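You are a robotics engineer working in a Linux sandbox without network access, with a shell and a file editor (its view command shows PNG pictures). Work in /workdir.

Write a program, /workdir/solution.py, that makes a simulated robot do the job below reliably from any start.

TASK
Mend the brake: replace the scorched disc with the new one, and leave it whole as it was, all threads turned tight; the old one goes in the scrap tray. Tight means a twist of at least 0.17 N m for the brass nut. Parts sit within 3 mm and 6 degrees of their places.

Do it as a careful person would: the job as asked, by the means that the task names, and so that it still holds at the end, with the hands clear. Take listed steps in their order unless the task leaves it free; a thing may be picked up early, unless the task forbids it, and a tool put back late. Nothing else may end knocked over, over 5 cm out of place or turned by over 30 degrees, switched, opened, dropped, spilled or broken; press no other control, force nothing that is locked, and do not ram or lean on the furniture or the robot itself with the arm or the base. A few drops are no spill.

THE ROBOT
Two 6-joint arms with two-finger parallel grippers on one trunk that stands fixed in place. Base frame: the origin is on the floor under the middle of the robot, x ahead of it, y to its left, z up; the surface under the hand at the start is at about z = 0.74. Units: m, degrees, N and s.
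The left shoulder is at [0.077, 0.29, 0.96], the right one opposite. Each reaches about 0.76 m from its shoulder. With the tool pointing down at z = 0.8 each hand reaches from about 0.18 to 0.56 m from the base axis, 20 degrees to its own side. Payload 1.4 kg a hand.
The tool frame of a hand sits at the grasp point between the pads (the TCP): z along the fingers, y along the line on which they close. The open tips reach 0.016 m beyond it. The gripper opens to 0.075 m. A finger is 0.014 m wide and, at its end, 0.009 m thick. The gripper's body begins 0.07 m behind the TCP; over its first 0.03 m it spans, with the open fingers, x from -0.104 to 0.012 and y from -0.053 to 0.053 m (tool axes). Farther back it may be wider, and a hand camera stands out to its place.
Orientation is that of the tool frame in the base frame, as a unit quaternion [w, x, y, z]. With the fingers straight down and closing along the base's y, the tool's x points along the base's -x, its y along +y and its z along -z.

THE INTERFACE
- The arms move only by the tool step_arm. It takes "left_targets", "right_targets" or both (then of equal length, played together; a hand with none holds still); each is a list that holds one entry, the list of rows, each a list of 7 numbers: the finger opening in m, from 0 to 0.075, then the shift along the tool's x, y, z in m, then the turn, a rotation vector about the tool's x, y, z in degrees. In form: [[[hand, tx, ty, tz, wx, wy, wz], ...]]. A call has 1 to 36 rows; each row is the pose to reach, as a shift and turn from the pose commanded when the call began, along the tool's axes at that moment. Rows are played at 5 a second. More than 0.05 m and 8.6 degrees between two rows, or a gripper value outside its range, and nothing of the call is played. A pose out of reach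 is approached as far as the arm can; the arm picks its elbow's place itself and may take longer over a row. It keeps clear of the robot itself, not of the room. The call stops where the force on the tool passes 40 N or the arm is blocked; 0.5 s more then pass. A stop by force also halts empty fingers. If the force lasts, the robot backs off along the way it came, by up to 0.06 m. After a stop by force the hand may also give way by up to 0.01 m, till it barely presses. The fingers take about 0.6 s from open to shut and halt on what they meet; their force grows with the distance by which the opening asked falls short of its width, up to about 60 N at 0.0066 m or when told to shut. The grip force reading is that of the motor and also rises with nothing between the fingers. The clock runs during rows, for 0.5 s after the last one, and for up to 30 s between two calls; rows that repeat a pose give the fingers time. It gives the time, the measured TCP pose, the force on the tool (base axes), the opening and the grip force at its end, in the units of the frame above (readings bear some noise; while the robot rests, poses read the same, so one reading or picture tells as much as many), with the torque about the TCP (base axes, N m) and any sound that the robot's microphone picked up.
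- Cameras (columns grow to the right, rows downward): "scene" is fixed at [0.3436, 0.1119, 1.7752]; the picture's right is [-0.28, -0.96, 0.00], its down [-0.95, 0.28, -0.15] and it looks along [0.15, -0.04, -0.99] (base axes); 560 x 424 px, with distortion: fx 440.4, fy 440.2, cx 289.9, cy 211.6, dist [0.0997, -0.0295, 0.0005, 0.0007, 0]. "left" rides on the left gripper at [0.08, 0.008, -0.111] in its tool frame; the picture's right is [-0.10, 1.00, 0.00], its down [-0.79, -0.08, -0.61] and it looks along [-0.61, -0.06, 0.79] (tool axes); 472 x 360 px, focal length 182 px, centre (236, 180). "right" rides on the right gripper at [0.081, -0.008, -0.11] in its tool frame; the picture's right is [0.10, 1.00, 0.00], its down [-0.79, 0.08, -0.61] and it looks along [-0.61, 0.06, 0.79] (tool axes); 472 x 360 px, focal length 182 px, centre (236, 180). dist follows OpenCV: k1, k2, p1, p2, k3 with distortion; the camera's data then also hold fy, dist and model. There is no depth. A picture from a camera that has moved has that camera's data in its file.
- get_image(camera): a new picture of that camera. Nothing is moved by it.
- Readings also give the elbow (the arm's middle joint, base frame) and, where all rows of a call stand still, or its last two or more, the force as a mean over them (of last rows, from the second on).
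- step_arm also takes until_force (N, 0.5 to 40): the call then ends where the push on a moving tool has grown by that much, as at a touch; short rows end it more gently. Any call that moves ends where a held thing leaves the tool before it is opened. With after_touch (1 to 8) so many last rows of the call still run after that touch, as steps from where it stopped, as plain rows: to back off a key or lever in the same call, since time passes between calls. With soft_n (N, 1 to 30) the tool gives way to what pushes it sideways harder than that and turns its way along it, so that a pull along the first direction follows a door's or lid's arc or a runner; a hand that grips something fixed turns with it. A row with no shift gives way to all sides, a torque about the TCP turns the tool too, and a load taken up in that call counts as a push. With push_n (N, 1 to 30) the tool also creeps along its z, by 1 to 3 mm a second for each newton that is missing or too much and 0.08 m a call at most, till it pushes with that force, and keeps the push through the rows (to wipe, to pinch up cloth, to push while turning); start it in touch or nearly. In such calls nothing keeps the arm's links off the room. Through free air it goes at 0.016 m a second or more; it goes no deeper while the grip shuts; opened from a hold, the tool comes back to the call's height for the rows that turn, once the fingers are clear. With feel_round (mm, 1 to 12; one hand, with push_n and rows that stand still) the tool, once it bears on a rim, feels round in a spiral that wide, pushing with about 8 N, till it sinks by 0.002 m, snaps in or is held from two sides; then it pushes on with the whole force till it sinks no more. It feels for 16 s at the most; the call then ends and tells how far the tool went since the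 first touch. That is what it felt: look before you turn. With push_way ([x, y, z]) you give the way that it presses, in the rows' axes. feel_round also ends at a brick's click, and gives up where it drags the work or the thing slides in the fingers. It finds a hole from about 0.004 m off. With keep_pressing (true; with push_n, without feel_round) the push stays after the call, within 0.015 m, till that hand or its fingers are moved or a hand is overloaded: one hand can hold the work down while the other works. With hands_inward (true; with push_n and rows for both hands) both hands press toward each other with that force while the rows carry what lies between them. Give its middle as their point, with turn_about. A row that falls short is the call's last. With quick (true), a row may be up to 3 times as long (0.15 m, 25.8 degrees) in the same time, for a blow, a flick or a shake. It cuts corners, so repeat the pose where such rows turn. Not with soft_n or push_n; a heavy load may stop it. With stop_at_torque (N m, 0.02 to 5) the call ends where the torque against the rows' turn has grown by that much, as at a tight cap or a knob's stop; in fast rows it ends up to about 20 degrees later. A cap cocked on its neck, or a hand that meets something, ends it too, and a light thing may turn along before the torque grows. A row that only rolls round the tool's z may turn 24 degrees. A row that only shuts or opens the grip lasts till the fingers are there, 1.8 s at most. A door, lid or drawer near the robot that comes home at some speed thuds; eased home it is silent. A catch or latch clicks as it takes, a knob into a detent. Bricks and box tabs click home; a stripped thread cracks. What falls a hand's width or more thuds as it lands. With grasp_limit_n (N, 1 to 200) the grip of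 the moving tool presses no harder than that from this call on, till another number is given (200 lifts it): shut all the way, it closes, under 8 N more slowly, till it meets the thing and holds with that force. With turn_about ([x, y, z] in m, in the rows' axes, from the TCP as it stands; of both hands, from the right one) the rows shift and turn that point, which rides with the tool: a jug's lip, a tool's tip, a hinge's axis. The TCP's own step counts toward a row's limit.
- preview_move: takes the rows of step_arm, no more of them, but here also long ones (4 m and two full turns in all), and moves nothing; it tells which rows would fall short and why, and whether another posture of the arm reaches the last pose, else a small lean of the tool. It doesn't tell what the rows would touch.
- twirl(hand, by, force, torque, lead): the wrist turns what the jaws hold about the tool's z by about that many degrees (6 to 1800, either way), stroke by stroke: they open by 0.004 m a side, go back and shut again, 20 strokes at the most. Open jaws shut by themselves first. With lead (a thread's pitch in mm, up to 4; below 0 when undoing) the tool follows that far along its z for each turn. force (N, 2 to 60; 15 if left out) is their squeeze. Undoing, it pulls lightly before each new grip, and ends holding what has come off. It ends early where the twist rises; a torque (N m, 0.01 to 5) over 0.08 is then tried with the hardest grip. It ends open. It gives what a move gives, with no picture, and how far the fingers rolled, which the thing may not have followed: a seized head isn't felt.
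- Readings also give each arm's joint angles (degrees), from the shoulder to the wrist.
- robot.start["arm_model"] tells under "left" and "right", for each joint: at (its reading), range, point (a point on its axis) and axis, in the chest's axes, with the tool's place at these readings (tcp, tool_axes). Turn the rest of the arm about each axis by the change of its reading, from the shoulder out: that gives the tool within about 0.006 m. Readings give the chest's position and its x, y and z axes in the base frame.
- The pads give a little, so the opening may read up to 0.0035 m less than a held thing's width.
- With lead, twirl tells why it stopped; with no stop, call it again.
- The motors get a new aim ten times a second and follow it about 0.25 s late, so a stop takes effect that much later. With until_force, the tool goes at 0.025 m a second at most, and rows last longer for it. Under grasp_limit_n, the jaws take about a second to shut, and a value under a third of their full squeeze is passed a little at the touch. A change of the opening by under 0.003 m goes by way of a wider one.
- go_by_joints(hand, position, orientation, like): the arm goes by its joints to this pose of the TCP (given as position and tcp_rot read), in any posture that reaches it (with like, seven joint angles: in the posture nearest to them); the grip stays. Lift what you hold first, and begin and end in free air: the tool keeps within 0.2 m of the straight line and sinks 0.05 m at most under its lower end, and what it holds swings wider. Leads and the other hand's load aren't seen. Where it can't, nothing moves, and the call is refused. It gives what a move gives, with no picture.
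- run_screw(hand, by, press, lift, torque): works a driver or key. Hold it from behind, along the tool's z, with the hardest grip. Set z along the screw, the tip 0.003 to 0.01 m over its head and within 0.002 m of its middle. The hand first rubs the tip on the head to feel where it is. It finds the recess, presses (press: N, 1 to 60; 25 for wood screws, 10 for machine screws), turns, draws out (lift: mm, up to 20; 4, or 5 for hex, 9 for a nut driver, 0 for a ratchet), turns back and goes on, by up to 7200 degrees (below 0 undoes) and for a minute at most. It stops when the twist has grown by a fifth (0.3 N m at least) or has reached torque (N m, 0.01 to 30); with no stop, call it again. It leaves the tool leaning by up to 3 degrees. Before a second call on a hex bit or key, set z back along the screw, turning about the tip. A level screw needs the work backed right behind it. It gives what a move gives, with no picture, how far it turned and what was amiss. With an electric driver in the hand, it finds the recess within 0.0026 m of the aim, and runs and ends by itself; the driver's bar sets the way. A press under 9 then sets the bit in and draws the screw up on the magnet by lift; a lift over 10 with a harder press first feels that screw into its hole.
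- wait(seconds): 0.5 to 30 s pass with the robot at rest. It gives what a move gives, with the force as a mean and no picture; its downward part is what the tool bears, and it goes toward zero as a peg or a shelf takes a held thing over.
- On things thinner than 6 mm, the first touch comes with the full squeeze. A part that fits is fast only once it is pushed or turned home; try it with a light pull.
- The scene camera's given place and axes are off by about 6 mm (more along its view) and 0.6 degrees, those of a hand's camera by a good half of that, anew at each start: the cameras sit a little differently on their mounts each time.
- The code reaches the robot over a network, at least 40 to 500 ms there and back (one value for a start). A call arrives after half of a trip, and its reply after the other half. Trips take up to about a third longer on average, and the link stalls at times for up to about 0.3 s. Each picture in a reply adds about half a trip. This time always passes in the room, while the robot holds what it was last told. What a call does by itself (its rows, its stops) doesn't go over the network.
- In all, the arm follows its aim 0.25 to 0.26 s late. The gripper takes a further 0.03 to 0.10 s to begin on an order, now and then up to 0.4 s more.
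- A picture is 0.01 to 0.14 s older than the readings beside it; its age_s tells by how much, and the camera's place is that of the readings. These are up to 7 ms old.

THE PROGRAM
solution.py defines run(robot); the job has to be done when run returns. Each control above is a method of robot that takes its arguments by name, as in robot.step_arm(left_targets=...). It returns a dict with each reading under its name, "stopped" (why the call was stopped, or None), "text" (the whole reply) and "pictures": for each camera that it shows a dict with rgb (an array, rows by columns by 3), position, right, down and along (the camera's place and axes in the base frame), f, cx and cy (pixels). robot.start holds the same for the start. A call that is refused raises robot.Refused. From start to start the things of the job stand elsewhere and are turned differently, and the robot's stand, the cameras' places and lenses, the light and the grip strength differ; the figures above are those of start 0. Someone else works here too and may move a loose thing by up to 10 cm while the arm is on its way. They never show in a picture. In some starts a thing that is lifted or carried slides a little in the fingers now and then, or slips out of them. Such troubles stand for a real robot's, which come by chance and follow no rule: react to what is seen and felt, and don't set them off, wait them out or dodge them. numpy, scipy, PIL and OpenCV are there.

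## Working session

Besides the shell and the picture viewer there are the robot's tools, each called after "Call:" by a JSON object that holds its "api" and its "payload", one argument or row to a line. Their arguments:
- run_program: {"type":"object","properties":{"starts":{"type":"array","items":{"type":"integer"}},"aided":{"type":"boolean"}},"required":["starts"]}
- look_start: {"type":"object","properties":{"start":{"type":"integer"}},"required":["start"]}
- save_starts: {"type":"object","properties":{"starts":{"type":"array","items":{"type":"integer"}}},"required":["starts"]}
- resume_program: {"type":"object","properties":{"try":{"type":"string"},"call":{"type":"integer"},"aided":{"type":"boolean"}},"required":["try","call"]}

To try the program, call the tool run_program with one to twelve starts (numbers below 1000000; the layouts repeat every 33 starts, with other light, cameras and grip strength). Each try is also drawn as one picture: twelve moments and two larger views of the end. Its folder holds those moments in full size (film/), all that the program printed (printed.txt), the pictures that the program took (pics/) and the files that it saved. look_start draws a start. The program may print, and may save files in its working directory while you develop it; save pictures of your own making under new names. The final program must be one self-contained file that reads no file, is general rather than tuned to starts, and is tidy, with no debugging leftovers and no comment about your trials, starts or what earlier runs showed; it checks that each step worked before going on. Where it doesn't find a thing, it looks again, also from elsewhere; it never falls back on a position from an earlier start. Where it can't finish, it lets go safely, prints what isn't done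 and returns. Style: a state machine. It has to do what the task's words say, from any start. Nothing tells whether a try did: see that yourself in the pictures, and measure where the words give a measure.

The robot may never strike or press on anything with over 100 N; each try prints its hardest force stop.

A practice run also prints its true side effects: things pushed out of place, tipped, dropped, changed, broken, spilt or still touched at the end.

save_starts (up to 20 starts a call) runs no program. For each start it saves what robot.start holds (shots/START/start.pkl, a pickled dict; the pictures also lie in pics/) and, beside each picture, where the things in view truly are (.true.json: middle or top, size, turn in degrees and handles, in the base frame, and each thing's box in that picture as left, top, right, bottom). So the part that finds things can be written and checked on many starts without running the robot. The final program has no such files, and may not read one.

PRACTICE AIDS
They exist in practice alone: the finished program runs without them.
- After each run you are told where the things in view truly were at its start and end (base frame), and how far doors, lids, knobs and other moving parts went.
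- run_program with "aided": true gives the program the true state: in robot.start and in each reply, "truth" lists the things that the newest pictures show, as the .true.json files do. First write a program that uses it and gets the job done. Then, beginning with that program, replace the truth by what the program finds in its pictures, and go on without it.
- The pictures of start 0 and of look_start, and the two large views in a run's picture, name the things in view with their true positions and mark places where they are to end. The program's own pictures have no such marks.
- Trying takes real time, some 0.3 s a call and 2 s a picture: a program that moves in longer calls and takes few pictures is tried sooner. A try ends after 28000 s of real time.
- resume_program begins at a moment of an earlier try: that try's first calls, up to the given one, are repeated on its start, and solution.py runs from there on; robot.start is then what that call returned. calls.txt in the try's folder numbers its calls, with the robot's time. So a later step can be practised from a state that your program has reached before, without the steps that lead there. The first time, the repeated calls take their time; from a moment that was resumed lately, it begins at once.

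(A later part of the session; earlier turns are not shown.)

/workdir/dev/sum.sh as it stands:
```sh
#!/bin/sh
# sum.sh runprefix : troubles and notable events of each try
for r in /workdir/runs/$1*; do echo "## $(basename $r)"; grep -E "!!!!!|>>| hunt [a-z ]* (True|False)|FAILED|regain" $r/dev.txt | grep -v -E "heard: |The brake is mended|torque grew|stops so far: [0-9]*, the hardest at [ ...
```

```bash
cd /workdir; ls; ls runs | tail -20; dev/sum.sh 028; wc -l src/*.py
```

```text
__pycache__
dev
old
pics
runs
shots
solution.py
src
src_bak_1905
src_bak_2035
src_bak_ctx_1540
src_bak_ctx_1730
start0
025_start304
025_start305
025_start306
025_start307
025_start308
025_start309
026_start309
027_start302
028_start310
028_start311
028_start312
028_start313
028_start314
028_start315
028_start316
028_start317
028_start318
028_start319
028_start320
028_start321
## 028_start310
## 028_start311
145 !!!!! unscrew: stopped in row 10 (left hand): the held thing left the tool
158 hunt nut True 4 views 336 fits [0.82 0.83 0.83 0.83 0.83 0.84] 383.3 196.0 789.4 y0.0 t1.0
158 regain nut upset False fitted True
173 !!!!! unscrew: stopped in row 19 (left hand): the held thing left the tool
269 !!!!! take_off: stopped in row 10 (left hand): the held thing left the tool
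282 hunt end plate True 4 views 272 fits [0.7 0.7 0.7 0.7 0.7 0.71] 401.8 162.0 779.7 y0.3 t0.4
282 regain end plate upset True fitted False
## 028_start312
357 see nut FAILED q [0.04 0.04 0.04 0.04 0.04 0.22 0.22] 416.6 347.8 740.4 y-72.3 t0.2
357 !!!!! start: the nut is not where it was
366 hunt nut True 4 views 336 fits [0.79 0.79 0.79 0.79 0.79 0.79] 401.3 416.4 753.2 y-257.4 t93.3
374 hunt nut True 4 views 336 fits [0.79 0.79 0.8 0.8 0.8 0.8 ] 401.4 416.1 752.0 y-258.5 t91.1
374 regain nut upset True fitted False
## 028_start313
551 !!!!! run_down: the fingers do not come round the nut
## 028_start314
342 !!!!! fit: the new disc cannot be taken where it is
## 028_start315
665 >> step_arm left hand out of reach, approached as far as the arm can: row 1 (row 1: the arm can't take that pose from this posture; short by 0.0 m
## 028_start316
82 !!!!! unscrew: stopped in row 20 (left hand): the held thing left the tool
95 hunt nut True 4 views 336 fits [0.84 0.84 0.84 0.84 0.84 0.85] 509.0 283.4 738.7 y0.0 t0.5
95 regain nut upset False fitted False
## 028_start317
278 !!!!! take_off: stopped in row 16 (left hand): the held thing left the tool
291 hunt collar True 4 views 336 fits [0.83 0.83 0.83 0.83 0.83 0.84] 568.9 217.8 739.8 y89.8 t2.6
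291 regain collar upset False fitted False
## 028_start318
79 !!!!! unscrew: stopped in row 10 (left hand): the held thing left the tool
92 hunt nut True 4 views 336 fits [0.8 0.8 0.81 0.81 0.81 0.81] 538.6 122.1 745.4 y-205.2 t71.8
100 hunt nut True 4 views 336 fits [0.78 0.78 0.78 0.78 0.79 0.79] 539.3 123.0 746.8 y-205.5 t70.9
100 regain nut upset True fitted False
109 !!!!! stand_up: stopped in row 10 (left hand): the held thing left the tool
122 hunt nut True 4 views 336 fits [0.76 0.76 0.76 0.76 0.76 0.77] 539.4 122.3 746.2 y-167.0 t68.2
122 regain nut upset True fitted False
148 hunt nut True 4 views 336 fits [0.81 0.81 0.82 0.82 0.82 0.82] 462.1 325.2 751.3 y-72.2 t91.1
148 regain nut upset True fitted False
349 !!!!! scrap: stopped in row 7 (left hand): the held thing left the tool
362 hunt scorched disc True 4 views 336 fits [0.88 0.88 0.88 0.88 0.89 0.89] 458.2 209.5 778.9 y-0.1 t16.6
362 regain scorched disc upset True fitted False
## 028_start319
## 028_start320
482 !!!!! run_down: the fingers do not come round the nut
781 >> step_arm left hand out of reach, approached as far as the arm can: row 1 (row 1: the arm can't take that pose from this posture; short by 0.0 m
796 >> step_arm left hand out of reach, approached as far as the arm can: row 1 (row 1: the arm can't take that pose from this posture; short by 0.0 m
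## 028_start321
  104 src/a_head.py
  276 src/b_vision.py
  284 src/c_arm.py
  151 src/d_parts.py
  240 src/e_bench.py
  339 src/f_hand.py
  177 src/g_nuts.py
  220 src/h_job.py
 1791 total
```

```bash
cd /workdir; cat src/a_head.py src/b_vision.py
```

```text
"""Mend the joint brake: swap the scorched disc for the new one and close the brake again.

The hand cameras are the measuring tools. Things are spotted by their colour and measured by fitting
their outlines; the same outlines calibrate the arms. A state machine picks each step from where the
parts are, so a step that goes wrong is cleared up and then taken again.
"""
import itertools
import re
from collections import Counter
from dataclasses import dataclass
from functools import cached_property

import cv2
import numpy as np
from scipy.optimize import least_squares
from scipy.spatial.transform import Rotation

UP = np.array([0.0, 0.0, 1.0])
TABLE = 0.74


class Trouble(Exception):
    """A step that could not be brought to its end."""


def turn(vector):
    """Rotation matrix of a rotation vector in degrees."""
    return Rotation.from_rotvec(np.asarray(vector, float), degrees=True).as_matrix()


def turn_of(matrix):
    """Rotation vector, in degrees, of a rotation matrix."""
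    return Rotation.from_matrix(matrix).as_rotvec(degrees=True)


def heading(degrees):
    return np.array([np.cos(np.radians(degrees)), np.sin(np.radians(degrees)), 0.0])


def bearing(vector):
    return float(np.degrees(np.arctan2(vector[1], vector[0])))


def wrap(degrees, period=360.0):
    return (degrees + period / 2) % period - period / 2


def arcsine(sine):
    """The size, in degrees, of the angle that has this sine."""
    return float(np.degrees(np.arcsin(min(abs(sine), 1))))


def norm(vector):
    return float(np.linalg.norm(vector))


def apart(a, b):
    """The distance between two points, seen from above."""
    return norm(a[:2] - b[:2])


def at_height(point, z):
    return np.array([point[0], point[1], z])


class Pose:
    """A place p and axes r (as columns)."""

    def __init__(self, p=(0, 0, 0), r=np.eye(3)):
        self.p, self.r = np.array(p, float), np.array(r, float)

    def __matmul__(self, other):
        return Pose(self.p + self.r @ other.p, self.r @ other.r)

    def inverse(self):
        return Pose(-self.r.T @ self.p, self.r.T)

    def apply(self, points):
        return np.asarray(points) @ self.r.T + self.p

    def shifted(self, shift):
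        return Pose(self.p + shift, self.r)

    def nudged(self, step, pivot=None):
        """Turned by step[3:] (degrees) about the pivot, then shifted by step[:3]."""
        pivot, r = self.p if pivot is None else pivot, turn(step[3:])
        return Pose(pivot + r @ (self.p - pivot) + step[:3], r @ self.r)

    def step_to(self, other):
        return np.r_[other.p - self.p, turn_of(other.r @ self.r.T)]

    def is_near(self, other, distance=0.008, angle=8.0):
        return norm(self.step_to(other) / np.repeat([distance, angle], 3)) < 1

    def yaw(self):
        return bearing(self.r[:, 1]) - 90

    def tilt(self):
        return float(np.degrees(np.arccos(np.clip(self.r[2, 2], -1, 1))))


def standing(point, yaw=0.0, tilt=0.0):
    """The pose of a thing at the point; its top leans back against its yaw by the tilt."""
    return Pose(point, turn(UP * yaw) @ turn([0, -tilt, 0]))


# ---------------------------------------------------------------- seeing

FINGER = np.array([[7, 15.9, -35], [7, 11.7, -25], [7, 7.4, -15], [7, 5.7, -8], [7, 4.3, 0], [7, 2.9, 8],
                   [7, 1.5, 14.3], [7, 0, 14.3], [-5, 0, 14.3], [-12, 0, 7], [-20, 0, -3.2],
                   [-35, 0, -27.3], [-50, 0, -48.2]]) / 1000
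OPPONENTS = np.float32([[30, 60, 10], [90, -120, 30], [35, 75, -110]])
CIRCLE = np.array([heading(angle) for angle in range(0, 360, 20)])
CELL = 0.002
GRID = np.stack(np.broadcast_arrays(np.arange(0.18, 0.82, CELL)[:, None], np.arange(-0.46, 0.56, CELL), 0.0), -1)


def picture_pose(picture):
    return Pose(picture["position"], turn(turn_of(np.array([picture[k] for k in ("right", "down", "along")]).T)))


class Shape:
    """The edges and the upright solid cylinders (x, y, radius, foot, top) of a thing.

    An edge is a point, its tangent, and the side from which it shows (zero if from all).
    The contrast tells how much light, red and yellow count in finding the edges in a picture.
    """

    contrast = (1.0, 1.5, 1.5)

    def __init__(self, points=np.zeros((0, 3)), tangents=np.zeros((0, 3)), sides=0, solids=(), walls=()):
        self.points, self.tangents, self.sides = points, tangents, sides + 0 * points
        self.solids, self.walls = list(solids), list(walls)

    def __add__(self, other):
        return Shape(np.vstack([self.points, other.points]), np.vstack([self.tangents, other.tangents]),
                     np.vstack([self.sides, other.sides]), self.solids + other.solids, self.walls + other.walls)

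    def shifted(self, shift):
        step = np.array([shift[0], shift[1], 0, shift[2], shift[2]])
        return Shape(self.points + shift, self.tangents, self.sides, [s + step for s in self.solids],
                     [w + step for w in self.walls])

    def hides(self, points, eye):
        """Which of the points lie behind this thing's solids."""
        ray, hidden = eye - points, np.zeros(len(points), bool)
        a, rise = (ray[:, :2] ** 2).sum(1) + 1e-12, np.where(np.abs(ray[:, 2]) < 1e-9, 1e-9, ray[:, 2])
        for x, y, radius, foot, top in self.solids:
            out = points[:, :2] - [x, y]
            b = (out * ray[:, :2]).sum(1)
            k = b * b - a * ((out * out).sum(1) - (radius - 3e-4) ** 2)
            root = np.sqrt(np.maximum(k, 0))
            u, v = (foot + 2e-4 - points[:, 2]) / rise, (top - 2e-4 - points[:, 2]) / rise
            enter = np.maximum(np.maximum((-b - root) / a, np.minimum(u, v)), 0)
            leave = np.minimum(np.minimum((-b + root) / a, np.maximum(u, v)), 1)
            hidden |= (k > 0) & (leave > enter)
        return hidden

    def outline(self, eye):
        """The edges seen from the eye, with the walls' silhouettes."""
        showing = ((eye - self.points) * self.sides).sum(1) >= 0
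        points, tangents = [self.points[showing]], [self.tangents[showing]]
        for x, y, radius, foot, top in self.walls:
            out, heights = eye - [x, y, eye[2]], np.arange(foot + 0.001, top, 0.0018)[:, None] * UP
            half = np.degrees(np.arccos(min(radius / max(norm(out), 1e-6), 1)))
            for way in (-1, 1):
                points.append([x, y, 0] + radius * heading(bearing(out) + way * half) + heights)
                tangents.append(UP + 0 * heights)
        points, tangents = np.vstack(points), np.vstack(tangents)
        seen = ~self.hides(points, eye)
        return points[seen], tangents[seen]


def ring(radius, z, gap=0.002):
    angles = np.linspace(0, 2 * np.pi, max(12, int(2 * np.pi * radius / gap)), endpoint=False)
    c, s = np.cos(angles), np.sin(angles)
    return Shape(np.c_[radius * c, radius * s, 0 * c + z], np.c_[-s, c, 0 * c])


def far_rim(radius, z):
    """The half of a ring that lies away from the eye."""
    edge = ring(radius, z)
    return Shape(edge.points, edge.tangents, np.cross(UP, edge.tangents))


def solid(radius, foot, top, wall=False):
    cylinder = np.array([0, 0, radius, foot, top])
    return Shape(solids=[cylinder], walls=[cylinder] if wall else [])


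def polyline(corners, gap=0.002):
    shape = Shape()
    for a, b in zip(corners[:-1], corners[1:]):
        count = max(2, int(norm(b - a) / gap))
        shape += Shape(a + (np.arange(count)[:, None] + 0.5) / count * (b - a),
                       np.tile((b - a) / norm(b - a), (count, 1)))
    return shape


def finger_outlines(opening):
    finger = FINGER + [0, opening / 2, 0]
    return finger, finger * [1, -1, 1]


def share_within(plan, known, inner, outer):
    """For each cell of a plan, the share of the known cells in a ring round it that are set."""
    steps = np.arange(-int(outer / CELL), int(outer / CELL) + 1) * CELL
    distance = np.hypot(steps[:, None], steps)
    kernel = np.float32((distance >= inner) & (distance <= outer))
    total, count = (cv2.filter2D(layer, -1, kernel / kernel.sum()) for layer in (plan * known, known))
    return total / np.maximum(count, 0.45)


class View:
    """A hand camera's picture, with the camera's pose and a gain that evens out dull and crisp cameras."""

    def __init__(self, picture, pose, gain=1.0):
        self.pose, self.focal, self.gain = pose, picture["f"], gain
        self.centre = np.array([picture["cx"], picture["cy"]]) - 0.5
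        rgb = picture["rgb"].astype(np.float32) / 255
        self.lab = cv2.cvtColor(rgb, cv2.COLOR_RGB2Lab)
        self.light = cv2.GaussianBlur(rgb ** 2.2 @ OPPONENTS.T, (0, 0), 0.6)
        self.covered = np.zeros(self.lab.shape[:2], np.uint8)

    def project(self, points, camera=None):
        camera = self.pose if camera is None else camera
        local = (points - camera.p) @ camera.r
        return local[..., :2] / np.maximum(local[..., 2:], 1e-3) * self.focal + self.centre

    def slid(self, point, lift, over=0.0):
        """The point, lifted so that what is that far over it stays on its line of sight."""
        ray = point + UP * over - self.pose.p
        return point + ray * lift / ray[2]

    def cover(self, pixels, margin):
        """Leave out the polygon with these corners."""
        corners = [np.round(pixels).astype(np.int32)]
        cv2.fillPoly(self.covered, corners, 1)
        cv2.polylines(self.covered, corners, True, 1, 2 * margin)

    def cover_gripper(self, mount, opening):
        """Leave out the pixels that the hand's own fingers and body fill."""
        for finger in finger_outlines(opening):
            root = finger[0] + np.array([0, np.sign(finger[0, 1]) * 0.012, -0.02])
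            self.cover(self.project(np.vstack([root, finger, [0.007, finger[-1, 1], -0.07]]), mount), 2)
        self.covered[int(self.project(np.array([0.007, 0, -0.056]), mount)[1]) - 2:] = 1

    def cover_thing(self, shape, pose):
        self.cover(cv2.convexHull(np.float32(self.project(pose.apply(shape.points))))[:, 0], 2)

    @cached_property
    def paints(self):
        """Masks of the colours on the bench, judged against the blue table and the grey gripper."""
        lab = cv2.GaussianBlur(self.lab, (0, 0), 1.0)
        light, tint = lab[..., 0], lab[..., 1:] / (lab[..., :1] + 16)
        lit = tint[(light > 30) & (self.covered == 0)]
        table = np.median(lit[lit[:, 1] <= np.percentile(lit[:, 1], 25)], 0)
        contrast = np.clip(norm(table - np.median(tint[-85:-15, 195:275], (0, 1))), 0.055, 0.11)
        red, yellow = np.moveaxis((tint - table) / contrast, -1, 0)
        blue = (np.hypot(red, yellow) < 0.65) & (light > 20)
        shaded = (np.abs(red) < 0.65) & (yellow > -1.5) & (yellow < 0.65) & (light > 20)
        busy = np.sqrt((np.square(np.gradient(lab, axis=(0, 1)))).sum((0, 3))) / (light + 16)
        plain = blue & (busy < 0.011 + 2 * np.median(busy[blue]))
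        return {"blue": shaded, "table": plain, "any": ~plain,
                "yellow": (yellow > 2.6) & (red > -0.15 * yellow) & (red < 0.5 * yellow) & (light > 22),
                "dark": (light < 0.62 * np.median(light[blue])) & (yellow > 1.5) & (red > 0),
                "green": (yellow > 1.8) & (red < -0.2 * yellow),
                "red": (red > 2.8) & (red > 0.7 * yellow)}

    def from_above(self, z, *masks):
        """The masks laid out on the grid at the height z, and last the cells that this view shows."""
        pixels = np.float32(self.project(GRID + UP * z))
        near = np.linalg.norm(GRID + UP * z - self.pose.p, axis=2) < 3.2 * (self.pose.p[2] - z)
        return [cv2.remap(np.float32(mask), pixels, None, cv2.INTER_LINEAR) * near
                for mask in (*masks, self.covered == 0)]

    def spots(self, paint, radius, height):
        """Places, best first, where a patch of that paint and size stands with bare table round it."""
        blur = 0.006 + 0.6 * height
        patch, table, known = self.from_above(TABLE + height / 2, self.paints[paint], self.paints["table"])
        score = (share_within(patch, known, 0, radius)
                 * share_within(table, known, radius + blur, radius + blur + 0.014))
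        places = []
        while score.max() > 0.33 and len(places) < 5:
            distance = np.linalg.norm(GRID - GRID.reshape(-1, 3)[score.argmax()], axis=2)
            peak = (distance < radius + blur) & (score > 0.9 * score.max())
            places.append(at_height(GRID[peak].mean(0), TABLE))
            score[distance < 1.5 * radius + blur] = 0
        return places

    def share(self, paint, points):
        """The share of these points, or of each row of them, that show in that paint."""
        pixels = self.project(points)
        u, v = np.moveaxis(np.round(pixels).astype(int) % self.covered.shape[::-1], -1, 0)
        return np.mean(self.paints[paint][v, u] & self.shows(pixels), -1)

    def overlap(self, shape, pose, paint):
        """How well a shape's silhouette matches the paint; what is neither paint nor table may stand in front of it."""
        inside = np.zeros_like(self.covered)
        for x, y, radius, foot, top in shape.solids:
            rims = pose.apply(np.vstack([[x, y, z] + radius * CIRCLE for z in (foot, top)]))
            cv2.fillConvexPoly(inside, cv2.convexHull(np.int32(self.project(rims).clip(-999, 999).round())), 1)
        painted, bare = (self.paints[name] & (self.covered == 0) for name in (paint, "table"))
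        hit, near, missed = (np.count_nonzero(area & mask) for area, mask in (
            (inside, painted), (cv2.dilate(inside, np.ones((15, 15))), painted), (inside, bare)))
        return hit / (near + missed + 0.2 * np.count_nonzero(inside) + 1)

    def shows(self, pixels):
        height, width = self.covered.shape
        u, v = np.round(pixels[..., 0]).astype(int), np.round(pixels[..., 1]).astype(int)
        inside = (u > 2) & (u < width - 3) & (v > 2) & (v < height - 3)
        return inside & (self.covered[v.clip(0, height - 1), u.clip(0, width - 1)] == 0)

    def edges(self, pixels, normals, reach, contrast):
        """For each pixel, the offset along its normal of the likeliest edge, and that edge's steepness.

        Edges are found in linear light, where the lens's blur doesn't shift them toward their dark side.
        """
        along, across = np.arange(-reach - 0.75, reach + 0.76, 0.25), normals[:, ::-1] * [-1, 1]
        profile = 0
        for side in (-0.8, 0, 0.8):
            grid = (pixels[:, None] + along[:, None] * normals[:, None] + side * across[:, None]).astype(np.float32)
            profile = profile + cv2.remap(self.light, grid, None, cv2.INTER_CUBIC, borderMode=cv2.BORDER_REPLICATE)
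        slope, along = np.linalg.norm((profile[:, 4:] - profile[:, :-4]) * contrast, axis=2) / 3, along[2:-2]
        a, b, c = slope[:, :-2], slope[:, 1:-1], slope[:, 2:]
        steep = b * self.gain / 2.2 * np.maximum(profile[:, 3:-3, 0] / 300, 0.01) ** (1 / 2.2 - 1)
        score = ((b >= c) & (b > a)) * steep / (steep + 4) * np.exp(-0.5 * (along[1:-1] / (0.8 * reach)) ** 2)
        best = np.arange(len(pixels)), score.argmax(1)
        a, b, c = a[best], b[best], c[best]
        offset = along[1:-1][best[1]] + 0.25 * np.clip(0.5 * (a - c) / np.minimum(a - 2 * b + c, -1e-6), -1, 1)
        return offset, (score[best] > 0) * steep[best]

    def visible(self, shape, camera):
        """A shape's edge points in sight, with their pixels and normals."""
        points, tangents = shape.outline(camera.p)
        pixels = self.project(points, camera)
        keep = self.shows(pixels)
        points, pixels = points[keep], pixels[keep]
        way = self.project(points + 1e-4 * tangents[keep], camera) - pixels
        return points, pixels, way[:, ::-1] * [1, -1] / (np.linalg.norm(way, axis=1)[:, None] + 1e-12)

    def fit(self, shape, guess, spread, pivot, reaches=(6, 5, 4, 3, 2, 1.5, 1.5)):
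        """Fit a shape's pose to the edges; spread is the guess's doubt (mm, then degrees about the pivot).

        Returns the share of its outline that lies on edges, and the pose.
        """
        spread, x, pose = np.array(spread) * [0.001, 0.001, 0.001, 1, 1, 1], np.zeros(6), guess
        tiny = np.r_[1e-5, 1e-5, 1e-5, 0.01, 0.01, 0.01]
        for reach in reaches:
            points, pixels, normals = self.visible(shape, pose.inverse() @ self.pose)
            if len(points) < max(12, 0.15 * len(shape.points)):
                return 0.0, pose
            offset, steepness = self.edges(pixels, normals, reach, shape.contrast)
            strength = steepness ** 2 / (steepness ** 2 + 16)
            moved = [self.project(guess.nudged(x + step, pivot).apply(points)) for step in np.diag(tiny)]
            slopes = np.stack([((m - pixels) * normals).sum(1) for m in moved], 1) * (spread / tiny)
            step = np.zeros(6)
            for scale in (0.6, 0.35, 0.2, 0.2, 0.2):
                miss = offset - slopes @ step
                weight = strength / (1 + (miss / (scale * reach)) ** 2) / max(0.8, 0.5 * reach) ** 2
                step = np.linalg.solve(slopes.T @ (slopes * weight[:, None]) + np.eye(6),
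                                       slopes.T @ (weight * offset) - x / spread)
            x = x + step * spread
            pose = guess.nudged(x, pivot)
        return float(np.mean(strength * np.exp(-0.5 * ((offset - slopes @ step) / 0.5) ** 2))), pose

    def best_fit(self, shape, guesses, spread, lift):
        """The best of the fits from these guesses, each pivoting that far above its foot."""
        return max((self.fit(shape, guess, spread, guess.apply(UP * lift)) for guess in guesses),
                   key=lambda fit: fit[0], default=(0.0, None))


def fit_camera(picture, mount, opening):
    """The camera's true pose on the hand and its gain, from the fingers' outline in its picture."""
    view, fingers = View(picture, mount), finger_outlines(opening)
    hand = view.fit(polyline(fingers[0]) + polyline(fingers[1]), Pose(), [2.5] * 3 + [0.25] * 3, mount.p,
                    (9, 8, 6, 5, 4, 3, 2, 1.5))[1]
    mount = hand.inverse() @ mount
    _, pixels, normals = view.visible(polyline(fingers[0][:8]) + polyline(fingers[1][:8]), mount)
    return mount, 22 / np.clip(np.median(view.edges(pixels, normals, 2, (1, 0, 0))[1]), 11, 27)
```

```bash
cd /workdir; cat src/c_arm.py src/d_parts.py
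```

```text
# ---------------------------------------------------------------- the arms

FINGERTIP, WRIST = np.array([0.0, 0.0, 0.016]), np.array([0.0, 0.0, -0.2])
FINGER_HULL = np.array([[-48, -27, -10, 5, 14.3], [-62, -47, -36, -14, -5], [20, 17, 10, 6, 6]]) / 1000
FINGER_SKIN = np.array([[x, y, z] for z in np.linspace(-0.048, 0.0143, 18)
                        for x in np.linspace(np.interp(z, FINGER_HULL[0], FINGER_HULL[1]), 0.007, 8)
                        for y in (0, np.interp(z, FINGER_HULL[0], FINGER_HULL[2]))])
HOUSING = np.array(list(itertools.product(np.linspace(-0.104, 0.012, 10), np.linspace(-0.053, 0.053, 9), [-0.07])))
CAMERA_CASE = [0.005, 0, -0.008] + 0.014 * np.array(list(itertools.product((-1, 0, 1), repeat=3)))


def pinch(point, yaw, pitch):
    """The tool pose with the fingers on both sides of the point and their lowest corners level with it.

    They close level and across the yaw, and point down, leaning toward the yaw by the pitch.
    """
    axes, sine = standing(point, yaw, pitch).r @ np.diag([-1.0, 1.0, -1.0]), abs(np.sin(np.radians(pitch)))
    along = min(0.007, 0.0029 / max(sine, 1e-6))
    return Pose(point + UP * along * sine - axes @ (FINGERTIP + [np.sign(pitch) * (0.007 - along), 0, 0]), axes)


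def pitch_of(tool):
    return float(np.degrees(np.arctan2(-tool.r[2, 0], -tool.r[2, 2])))


def eased(tool, share):
    """The tool pose, brought by that share toward a pitch that comes easily to the wrist."""
    return tool.nudged(np.r_[0, 0, 0, tool.r[:, 1] * share * (pitch_of(tool) - 16)])


class Link:
    """The robot, its newest readings, and the count of the clicks that it has heard."""

    def __init__(self, robot):
        self.robot, self.readings, self.text, self.clicks = robot, robot.start, "", 0

    def call(self, name, **arguments):
        reply = getattr(self.robot, name)(**arguments)
        if "left_position" in reply:
            self.readings, self.text = reply, reply["text"].lower()
            self.clicks += bool(re.search(r"heard:.*(click|snap)", self.text))
        return reply


class Arm:
    """One arm: its kinematics, its calibration, and moves that make up for the joints' friction."""

    JOINTS = [0, 1, 3, 4, 5, 6]
    SCATTER = np.array([0.15, 0.3, 0.5, 0.4, 0.2, 0.2])
    STIFFNESS = np.array([80.0, 80.0, 80.0, 10.0, 10.0, 10.0])
    SLOWNESS = np.array([0, 0, 0, 0.9, 0.9, 0.9])
    PLAY = np.array([0.14, 0.0, 0.0, 0.0, 0.0, 0.0])
    FOLDED = np.array([[-180, 180], [-20, 180], [0, 163], [-180, 180], [0, 180], [-180, 180]])

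    def __init__(self, link, side):
        start, model = link.robot.start, link.robot.start["arm_model"][side]
        chest = Pose(start["chest position"], np.array(start["chest axes"]).T)
        self.link, self.side = link, side
        self.zero = np.array(model["at"])[self.JOINTS]
        self.limits = np.array(model["range"])[self.JOINTS].clip(self.FOLDED[:, :1], self.FOLDED[:, 1:])
        self.points = chest.apply(np.array(model["point"])[self.JOINTS])
        self.axes = np.array(model["axis"])[self.JOINTS] @ chest.r.T
        self.axes /= np.linalg.norm(self.axes, axis=1)[:, None]
        self.home = chest @ Pose(model["tcp"], turn(turn_of(np.array(model["tool_axes"]).T)))
        self.offsets, self.sag, self.calibrated = np.zeros(6), 0.0, False
        self.play, self.slack = self.PLAY.copy(), np.zeros(6)
        self.opening = 0.075
        self.q = self.read()
        self.command, self.doubt = self.q.copy(), np.full(6, 0.2 ** 2)
        picture = start["pictures"][side]
        mount = self.chain(self.q).inverse() @ picture_pose(picture)
        self.mount, self.gain = fit_camera(picture, mount, self.width())

    def chain(self, q, jacobian=False):
        """The tool's pose at joint angles q, as the motors would read it."""
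        r, t, axes, points = np.eye(3), np.zeros(3), [], []
        for axis, point, step in zip(self.axes, self.points, turn(self.axes * (q - self.zero)[:, None])):
            axes.append(r @ axis)
            points.append(r @ point + t)
            t, r = t + r @ (point - step @ point), r @ step
        pose = Pose(t, r) @ self.home
        if not jacobian:
            return pose
        return pose, np.vstack([np.radians(np.cross(axes, pose.p - points)).T, np.transpose(axes)])

    def reading(self, name):
        return np.array(self.link.readings[f"{self.side}_{name}"])

    def width(self):
        return float(self.reading("opening"))

    def read(self):
        """Joint angles, sharpened by the finer reading of the tool's place."""
        q = self.reading("joint angles")[self.JOINTS]
        pose, jacobian = self.chain(q, True)
        j, miss = jacobian[:3], self.reading("position") - pose.p
        return q + j.T @ np.linalg.solve(j @ j.T + np.eye(3) * 2.5e-5, miss)

    def tool(self):
        """Where the tool truly is."""
        return self.chain(self.q + self.offsets - self.slack * self.play).shifted(-UP * self.sag)

    def azimuth(self, point):
        return bearing(point - self.points[0])

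    def radius(self, point):
        return apart(point, self.points[0])

    def look(self):
        picture = self.link.call("get_image", camera=self.side)["pictures"][self.side]
        view = View(picture, self.tool() @ self.mount, self.gain)
        view.cover_gripper(self.mount, self.width())
        return view

    def solve(self, goal, seed):
        """Joint angles that bring the tool truly to the goal, or None."""
        q, goal = seed + self.offsets, goal.shifted(UP * self.sag)
        scale = np.array([1, 1, 1, 0.003, 0.003, 0.003])
        for _ in range(40):
            pose, jacobian = self.chain(q, True)
            miss, jacobian = pose.step_to(goal) * scale, jacobian * scale[:, None]
            if norm(miss) < 2e-5:
                q = q - self.offsets
                inside = np.all(q > self.limits[:, 0] + 1) and np.all(q < self.limits[:, 1] - 1)
                return q if inside else None
            step = np.linalg.solve(jacobian.T @ jacobian + 1e-9 * np.eye(6), jacobian.T @ miss)
            q += step / max(1.0, np.abs(step).max() / 15)
            q[2] = max(q[2], 20.0)
        return None

    def posture(self, goal):
        return self.solve(goal, np.array([self.azimuth(goal.p) * self.axes[0][2], 40.0, 70.0, 50.0, 90.0, 0.0]))

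    def reaches(self, goal, elbow=50.0):
        """Whether the goal can be had clear of the trunk, with a bent elbow and room to spare in every joint."""
        q = self.posture(goal)
        if q is None or q[2] < elbow or norm(goal.apply(WRIST)[:2]) < 0.225:
            return False
        return bool(np.all((q > self.limits[:, 0] + 6) & (q < self.limits[:, 1] - 6)))

    def path(self, poses):
        """Joint angles for a run of true poses; those on the way are drawn in if they lie out of reach."""
        run = [self.q]
        for pose in poses:
            backs = [0] if pose is poses[-1] else np.arange(0, 0.04, 0.005)
            tries = (self.solve(pose.shifted(-back * heading(self.azimuth(pose.p))), run[-1]) for back in backs)
            run.append(next((q for q in tries if q is not None), None))
            if run[-1] is None:
                raise Trouble(f"the {self.side} arm does not reach {np.round(pose.p, 3)}")
        return run[1:]

    @staticmethod
    def friction(q):
        """By how many degrees each joint trails its aim; the shoulder's friction grows with its load."""
        return np.array([0.32, 0.76 + 0.95 * abs(np.sin(np.radians(q[1]))), 0.78, 0.66, 0.62, 0.55])

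    def lead(self, run, force=None):
        """Commands for a run of joint angles: each joint is led by its friction, its play and the force wanted."""
        link, slack, commands = self.q - self.slack * self.play, self.slack.copy(), []
        lag = np.clip(self.command - self.q, -self.friction(self.q), self.friction(self.q))
        for goal in run:
            way = np.where(np.abs(goal - link) > 0.04, np.sign(goal - link), 0.0)
            link = np.where(way != 0, goal, link)
            slack = np.where(way != 0, way, slack)
            lag = np.where(way != 0, way * self.friction(goal), lag)
            commands.append(link + slack * self.play + lag + self.strain(goal, force))
        return list(commands + np.diff(np.array(run + run[-1:]), axis=0) * self.SLOWNESS)

    def strain(self, q, force):
        """How far the joints' aims must lie beyond q for the tool to push with that force."""
        if force is None:
            return 0.0
        return np.degrees(np.degrees(self.chain(q, True)[1][:3]).T @ force / self.STIFFNESS)

    def send(self, commands, opening, free=True, **options):
        """Play joint commands as rows; returns why the arm was stopped, or None."""
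        limit, steps = np.array([0.047, 8.2]) * (2.5 if options.get("quick") else 1), []
        for before, command in zip([self.command] + commands, commands):
            step = self.chain(before).step_to(self.chain(command))
            parts = int(np.ceil(max(norm(step[:3]) / limit[0], norm(step[3:]) / limit[1], 1e-6)))
            steps += [before + (command - before) * k / parts for k in range(1, parts + 1)]
        self.opening, stopped = opening, None
        while steps and not stopped:
            part, steps = steps[:36], steps[36:]
            origin = self.chain(self.command).inverse()
            rows = [[float(v) for v in (opening, *row.p, *turn_of(row.r))]
                    for row in (origin @ self.chain(command) for command in part)]
            stopped = self.link.call("step_arm", **{self.side + "_targets": [rows]}, **options)["stopped"]
            short = re.search(r"out of reach.*?row (\d+)", self.link.text)
            self.track(part[:int(short[1])] if short else part, free and not (steps or stopped or short))
            if stopped or short:
                lag = 0.0 if stopped else np.clip(self.command - self.q, -self.friction(self.q), self.friction(self.q))
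                self.command, self.doubt, stopped = self.q + lag, self.doubt + 1.0, stopped or "out of reach"
        return stopped

    def track(self, commands, free):
        """Keep account of the joints' aims, which a stop leaves in doubt, and of the side where their play lies."""
        expected, travel = self.q, np.zeros(6)
        for command in commands:
            step = np.clip(expected, command - self.friction(command), command + self.friction(command)) - expected
            self.slack = np.clip(self.slack + step / np.maximum(self.play, 0.05), -1, 1)
            travel = np.where(step * travel < 0, 0, travel) + step
            expected = expected + step
        self.q, self.command, self.doubt = self.read(), commands[-1], self.doubt + 0.015 ** 2
        if free:
            miss = (self.q - expected) * (np.abs(travel) > 0.8)
            gain = (miss != 0) * self.doubt / (self.doubt + self.SCATTER ** 2)
            surprise = np.maximum(np.abs((1 - gain) * miss) - 3 * self.SCATTER, 0)
            self.command, self.doubt = self.command + gain * miss, (1 - gain) * self.doubt + (0.2 * surprise) ** 2

    def limber(self):
        """After a stop, move every joint a little, upward and back, to learn where its aim lies."""
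        if self.doubt.max() > 0.5:
            start, way = self.tool(), np.where(self.chain(self.q, True)[1][2] > 0, 1, -1)
            self.move(self.chain(self.q + self.offsets + 2.0 * way), pace=0.015)
            self.move(start, pace=0.015)

    def facing(self, pose):
        """The yaw of a tool pose, counted so that the wrist never has to pass its stop."""
        return self.azimuth(pose.p) + wrap(pose.yaw() - self.azimuth(pose.p))

    def line(self, start, goal, pace):
        """Poses on the straight way to the goal."""
        swing = UP * (self.facing(goal) - self.facing(start))
        lean = turn_of(turn(-swing) @ goal.r @ start.r.T)
        count = int(np.ceil(max(norm(goal.p - start.p) / pace, np.hypot(norm(swing), norm(lean)) / 7.0, 1e-6)))
        return [Pose(start.p + share * (goal.p - start.p), turn(share * swing) @ turn(share * lean) @ start.r)
                for share in np.arange(1, count + 1) / count]

    def follow(self, poses, opening=None, settle=3, force=None, ease=False, **options):
        """Go along the poses, one to a row; a new opening is made first, and ease takes the force off at the end.

        Returns whether a twist stopped it.
        """
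        run = self.path(poses)
        commands = self.lead(run, force)
        first = [] if opening in (None, self.opening) else [self.command]
        last = commands[-1:] * settle + [commands[-1] - self.strain(run[-1], force)] * 2 * ease
        options.setdefault("free", force is None)
        stopped = self.send(first + commands + last, opening if first else self.opening, **options)
        if stopped and not ("stop_at_torque" in options and "torque" in stopped):
            raise Trouble(f"the {self.side} arm was stopped: {stopped}")
        return bool(stopped)

    def move(self, *goals, pace=0.025, **options):
        """Go through the goals on straight lines."""
        poses = [self.tool()]
        for goal in goals:
            poses += self.line(poses[-1], goal, pace)
        return self.follow(poses[1:], **options)

    def trim(self, goal, tolerance, tries=3):
        """Correct small errors in free air; returns what is left, as a share of the tolerance (2 mm in height)."""
        for left in range(tries, -1, -1):
            error = max(apart(self.tool().p, goal.p) / tolerance, abs(self.tool().p[2] - goal.p[2]) / 0.002)
            if error < 1 or not left:
                return error
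            self.move(goal, settle=2)

    def grip(self, opening, force=None):
        """Open or shut the fingers where they are; returns their width."""
        self.send([self.command], opening, free=False, **({} if force is None else {"grasp_limit_n": force}))
        return self.width()

    def calibrate(self, sightings, thing):
        """Fit the joints' offsets to sightings (joints, slack, tool pose in its frame) of one standing thing.

        Returns that thing's pose and the sightings' mean miss in standard deviations.
        """
        spread = np.r_[0.3, 1.5, 1.5, 5, 4, 5, 0.03, 0.06, 1, 1, 100]
        noise = np.r_[0.0008, 0.0008, 0.0008, 0.25, 0.25, 0.25]
        prior = np.r_[np.zeros(7), self.PLAY[0], thing.p[:2], thing.yaw()]

        def misses(x):
            thing = standing([x[8], x[9], TABLE + x[6]], x[10])
            return np.concatenate([self.chain(q + x[:6] - slack * np.r_[x[7], self.PLAY[1:]]).step_to(thing @ tool)
                                   / noise for q, slack, tool in sightings])

        x = least_squares(lambda x: np.r_[misses(x), (x - prior) / spread], prior, x_scale=spread,
                          loss="soft_l1", f_scale=2).x
        self.offsets, self.sag, self.play[0] = x[:6], x[6], np.clip(x[7], 0.05, 0.3)
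        return standing([x[8], x[9], TABLE], x[10]), float(np.abs(misses(x)).mean())


# ---------------------------------------------------------------- the things (heights from each one's underside)

STUDS = [0.039 * heading(120 * k) for k in range(3)]
BOSS_TOP, THREAD_LENGTH, THREAD_PITCH, TRAY_FLOOR = 0.057, 0.006, 0.001, 0.004


def hexagon(flats, z):
    return polyline([flats / np.sqrt(3) * heading(30 + 60 * k) + UP * z for k in range(7)], 0.0015)


def tray_edge(half, z, outside, label=0.0):
    """A square with round corners that shows from outside (1) or inside (-1), less the part that a label takes."""
    points = [0.043 * np.sqrt(2) * heading(45 + 90 * k) + (half - 0.043) * heading(90 * k + angle) + UP * z
              for k in range(4) for angle in (0, 30, 60, 90)]
    edge = polyline(points + points[:1])
    keep = np.abs(edge.points[:, :2]).min(1) >= label
    return Shape(edge.points[keep], edge.tangents[keep], outside * np.cross(edge.tangents[keep], UP))


def at_studs(shape):
    return sum((shape.shifted(stud) for stud in STUDS), Shape())


BODY = (solid(0.048, 0, 0.024, True) + solid(0.047, 0.024, 0.03) + ring(0.048, 0, 0.004) + ring(0.047, 0.03, 0.003)
        + solid(0.0085, 0.03, 0.039) + solid(0.0045, 0.039, 0.049)
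        + at_studs(solid(0.005, 0.03, 0.039, True) + solid(0.003, 0.039, 0.053, True) + ring(0.005, 0.03)
                   + ring(0.003, 0.053)))
PLATE = (solid(0.047, 0, 0.006) + solid(0.02, 0.006, 0.018) + ring(0.047, 0.006, 0.003) + ring(0.047, 0, 0.004)
         + ring(0.02, 0.018, 0.003) + at_studs(ring(0.0029, 0.006)))
NUT = (solid(0.012, 0.014, 0.0258, True) + solid(0.007, 0, 0.014, True) + ring(0.01188, 0.02588, 0.0015)
       + ring(0.01188, 0.01412, 0.0015) + ring(0.00688, 0.00012, 0.0015) + ring(0.0033, 0.026) + ring(0.0033, 0))
COLLAR = solid(0.013, 0.0002, 0.0098, True) + ring(0.01278, 0.00978, 0.0015) + ring(0.01278, 0.00022, 0.0015)
DISC = solid(0.028, 0, 0.009) + ring(0.0279, 0.0089) + ring(0.0279, 0.0001) + hexagon(0.0172, 0.009)
SCORCHED = solid(0.028, 0, 0.009, True) + far_rim(0.0279, 0.0089) + ring(0.0279, 0.0001)
TRAY = solid(0.03, 0, 0.027) + tray_edge(0.0545, 0.0275, -1) + tray_edge(0.054, 0.005, 1, 0.032)
TRAY.contrast = (0.0, 0.0, 1.0)

# The tilts and yaws in which a part that has fallen may come to rest.
LEANING = ((0, 0), *itertools.product((20, 45), range(0, 360, 45)))
ON_EDGE = (*LEANING, *((90, yaw) for yaw in range(-90, 90, 30)))
TOPPLED = ((0, 0), (180, 0), *((85, yaw) for yaw in range(0, 360, 30)))


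@dataclass(eq=False)
class Thing:
    """Something on the bench.

    Symmetry is the turn after which it looks the same, or 0 if it is round; fair is the least share of its
    outline that a picture has to show. Upset, it lies, leans or is hemmed in; astray, it has to be looked for.
    """

    name: str
    shape: Shape
    paint: str
    radius: float
    height: float
    symmetry: int
    fair: float
    pose: Pose = None
    upset: bool = False
    astray: bool = False

    def resting(self, point, turned=0.0):
        """Its pose moved to the point, and set straight unless it is upset."""
        return Pose(point, self.pose.r @ turn(UP * turned)) if self.upset else standing(point, self.pose.yaw() + turned)

    def middle(self, pose):
        return pose.apply(UP * self.height / 2)

    def lowest(self, pose):
        return pose.apply(self.shape.points)[:, 2].min()

    def turns(self):
        return range(-self.symmetry // 2, self.symmetry // 2, 15) if self.symmetry else [0]

    def spread(self, shift, rise, lean, twist):
        """The doubt of a guess at its pose; a hexagon is a faint mark, so a fit is left free to follow it."""
        if self.upset:
            return [shift, shift, 3, 5, 5, 5]
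        return [shift, shift, rise, lean, lean, {0: 0.01, 60: 40}.get(self.symmetry, twist)]


@dataclass(eq=False)
class Part(Thing):
    """A part of the brake, gripped across its width with the fingertips at the height grip_at.

    Its seat is in the brake's frame; it meets its guide at the height entry over that, and sits at rise.
    Let go with less tilt than steady, it comes to stand.
    While it is in a hand, gripped is its pose there as it was taken, and held its pose there as last seen.
    """

    width: float = 0.0
    grip_at: float = 0.0
    squeeze: float = 0.0
    seat: np.ndarray = None
    entry: float = 0.0
    falls: tuple = LEANING
    steady: float = 35.0
    fitted: bool = True
    rise: float = 0.0
    tight: bool = True
    gripped: Pose = None
    held: Pose = None

    @property
    def opening(self):
        return min(self.width + (0.012 if self.upset else 0.02), 0.071)

    @property
    def span(self):
        """Its size between the fingers."""
        return self.height if self.held and abs(self.held.r[1, 2]) > 0.7 else self.width

    def grasp(self, pose, yaw, pitch):
        """The tool pose for gripping it: the tool leans with it, or, if it lies, grips across it or end to end."""
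        axis = pose.r[:, 2]
        if pose.tilt() < 45:
            return Pose(pose.p, turn(heading(bearing(axis) + 90) * pose.tilt())) @ pinch(UP * self.grip_at, yaw, pitch)
        endwise = abs(axis @ heading(yaw + 90)) > 0.7
        point = self.middle(pose) + axis * (0 if endwise else self.grip_at / 2)
        return pinch(at_height(point, max(point[2] - 0.0085, self.lowest(pose) + 0.0025)), yaw, pitch)

    def awkwardness(self, yaw, pitch):
        """How ill a grip at this yaw and pitch would serve to stand it up: by the tilt that the wrist can't undo."""
        ahead, aside, up = self.pose.r[:, 2] @ turn(UP * yaw)
        if self.pose.tilt() < 45:
            return arcsine(aside)
        left_over = abs(wrap(pitch + bearing([up, ahead]) - 4)) - 46
        return np.inf if 15 < arcsine(aside) < 68 else max(left_over, arcsine(aside))

    def flaw(self, tool):
        """How ill it is left if the tool lets it go like this: it should stand, or else lie with its top toward -x."""
        pose = tool @ self.held
        if pose.tilt() < self.steady:
            return pose.tilt()
        return 50 + abs(pose.tilt() - 85) + abs(bearing(-pose.r[:, 2])) / 3

    def tool_for(self, point, yaw):
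        """The tool pose, facing that yaw, that has this part standing at the point as it is held."""
        tool = self.held.inverse()
        return standing(point, yaw - tool.yaw()) @ tool

    def laid(self, point, yaw, pitch):
        """The tool pose, at that yaw and about that pitch, that rests this part on the point."""
        tool = pinch(point, yaw, pitch)
        if (tool @ self.held).tilt() < 6:
            tool = self.tool_for(point, yaw)
        lowest = min(self.lowest(tool @ self.held), tool.apply(FINGER_SKIN)[:, 2].min() - 0.002)
        return tool.shifted(point - at_height(self.middle(tool @ self.held), lowest))
```

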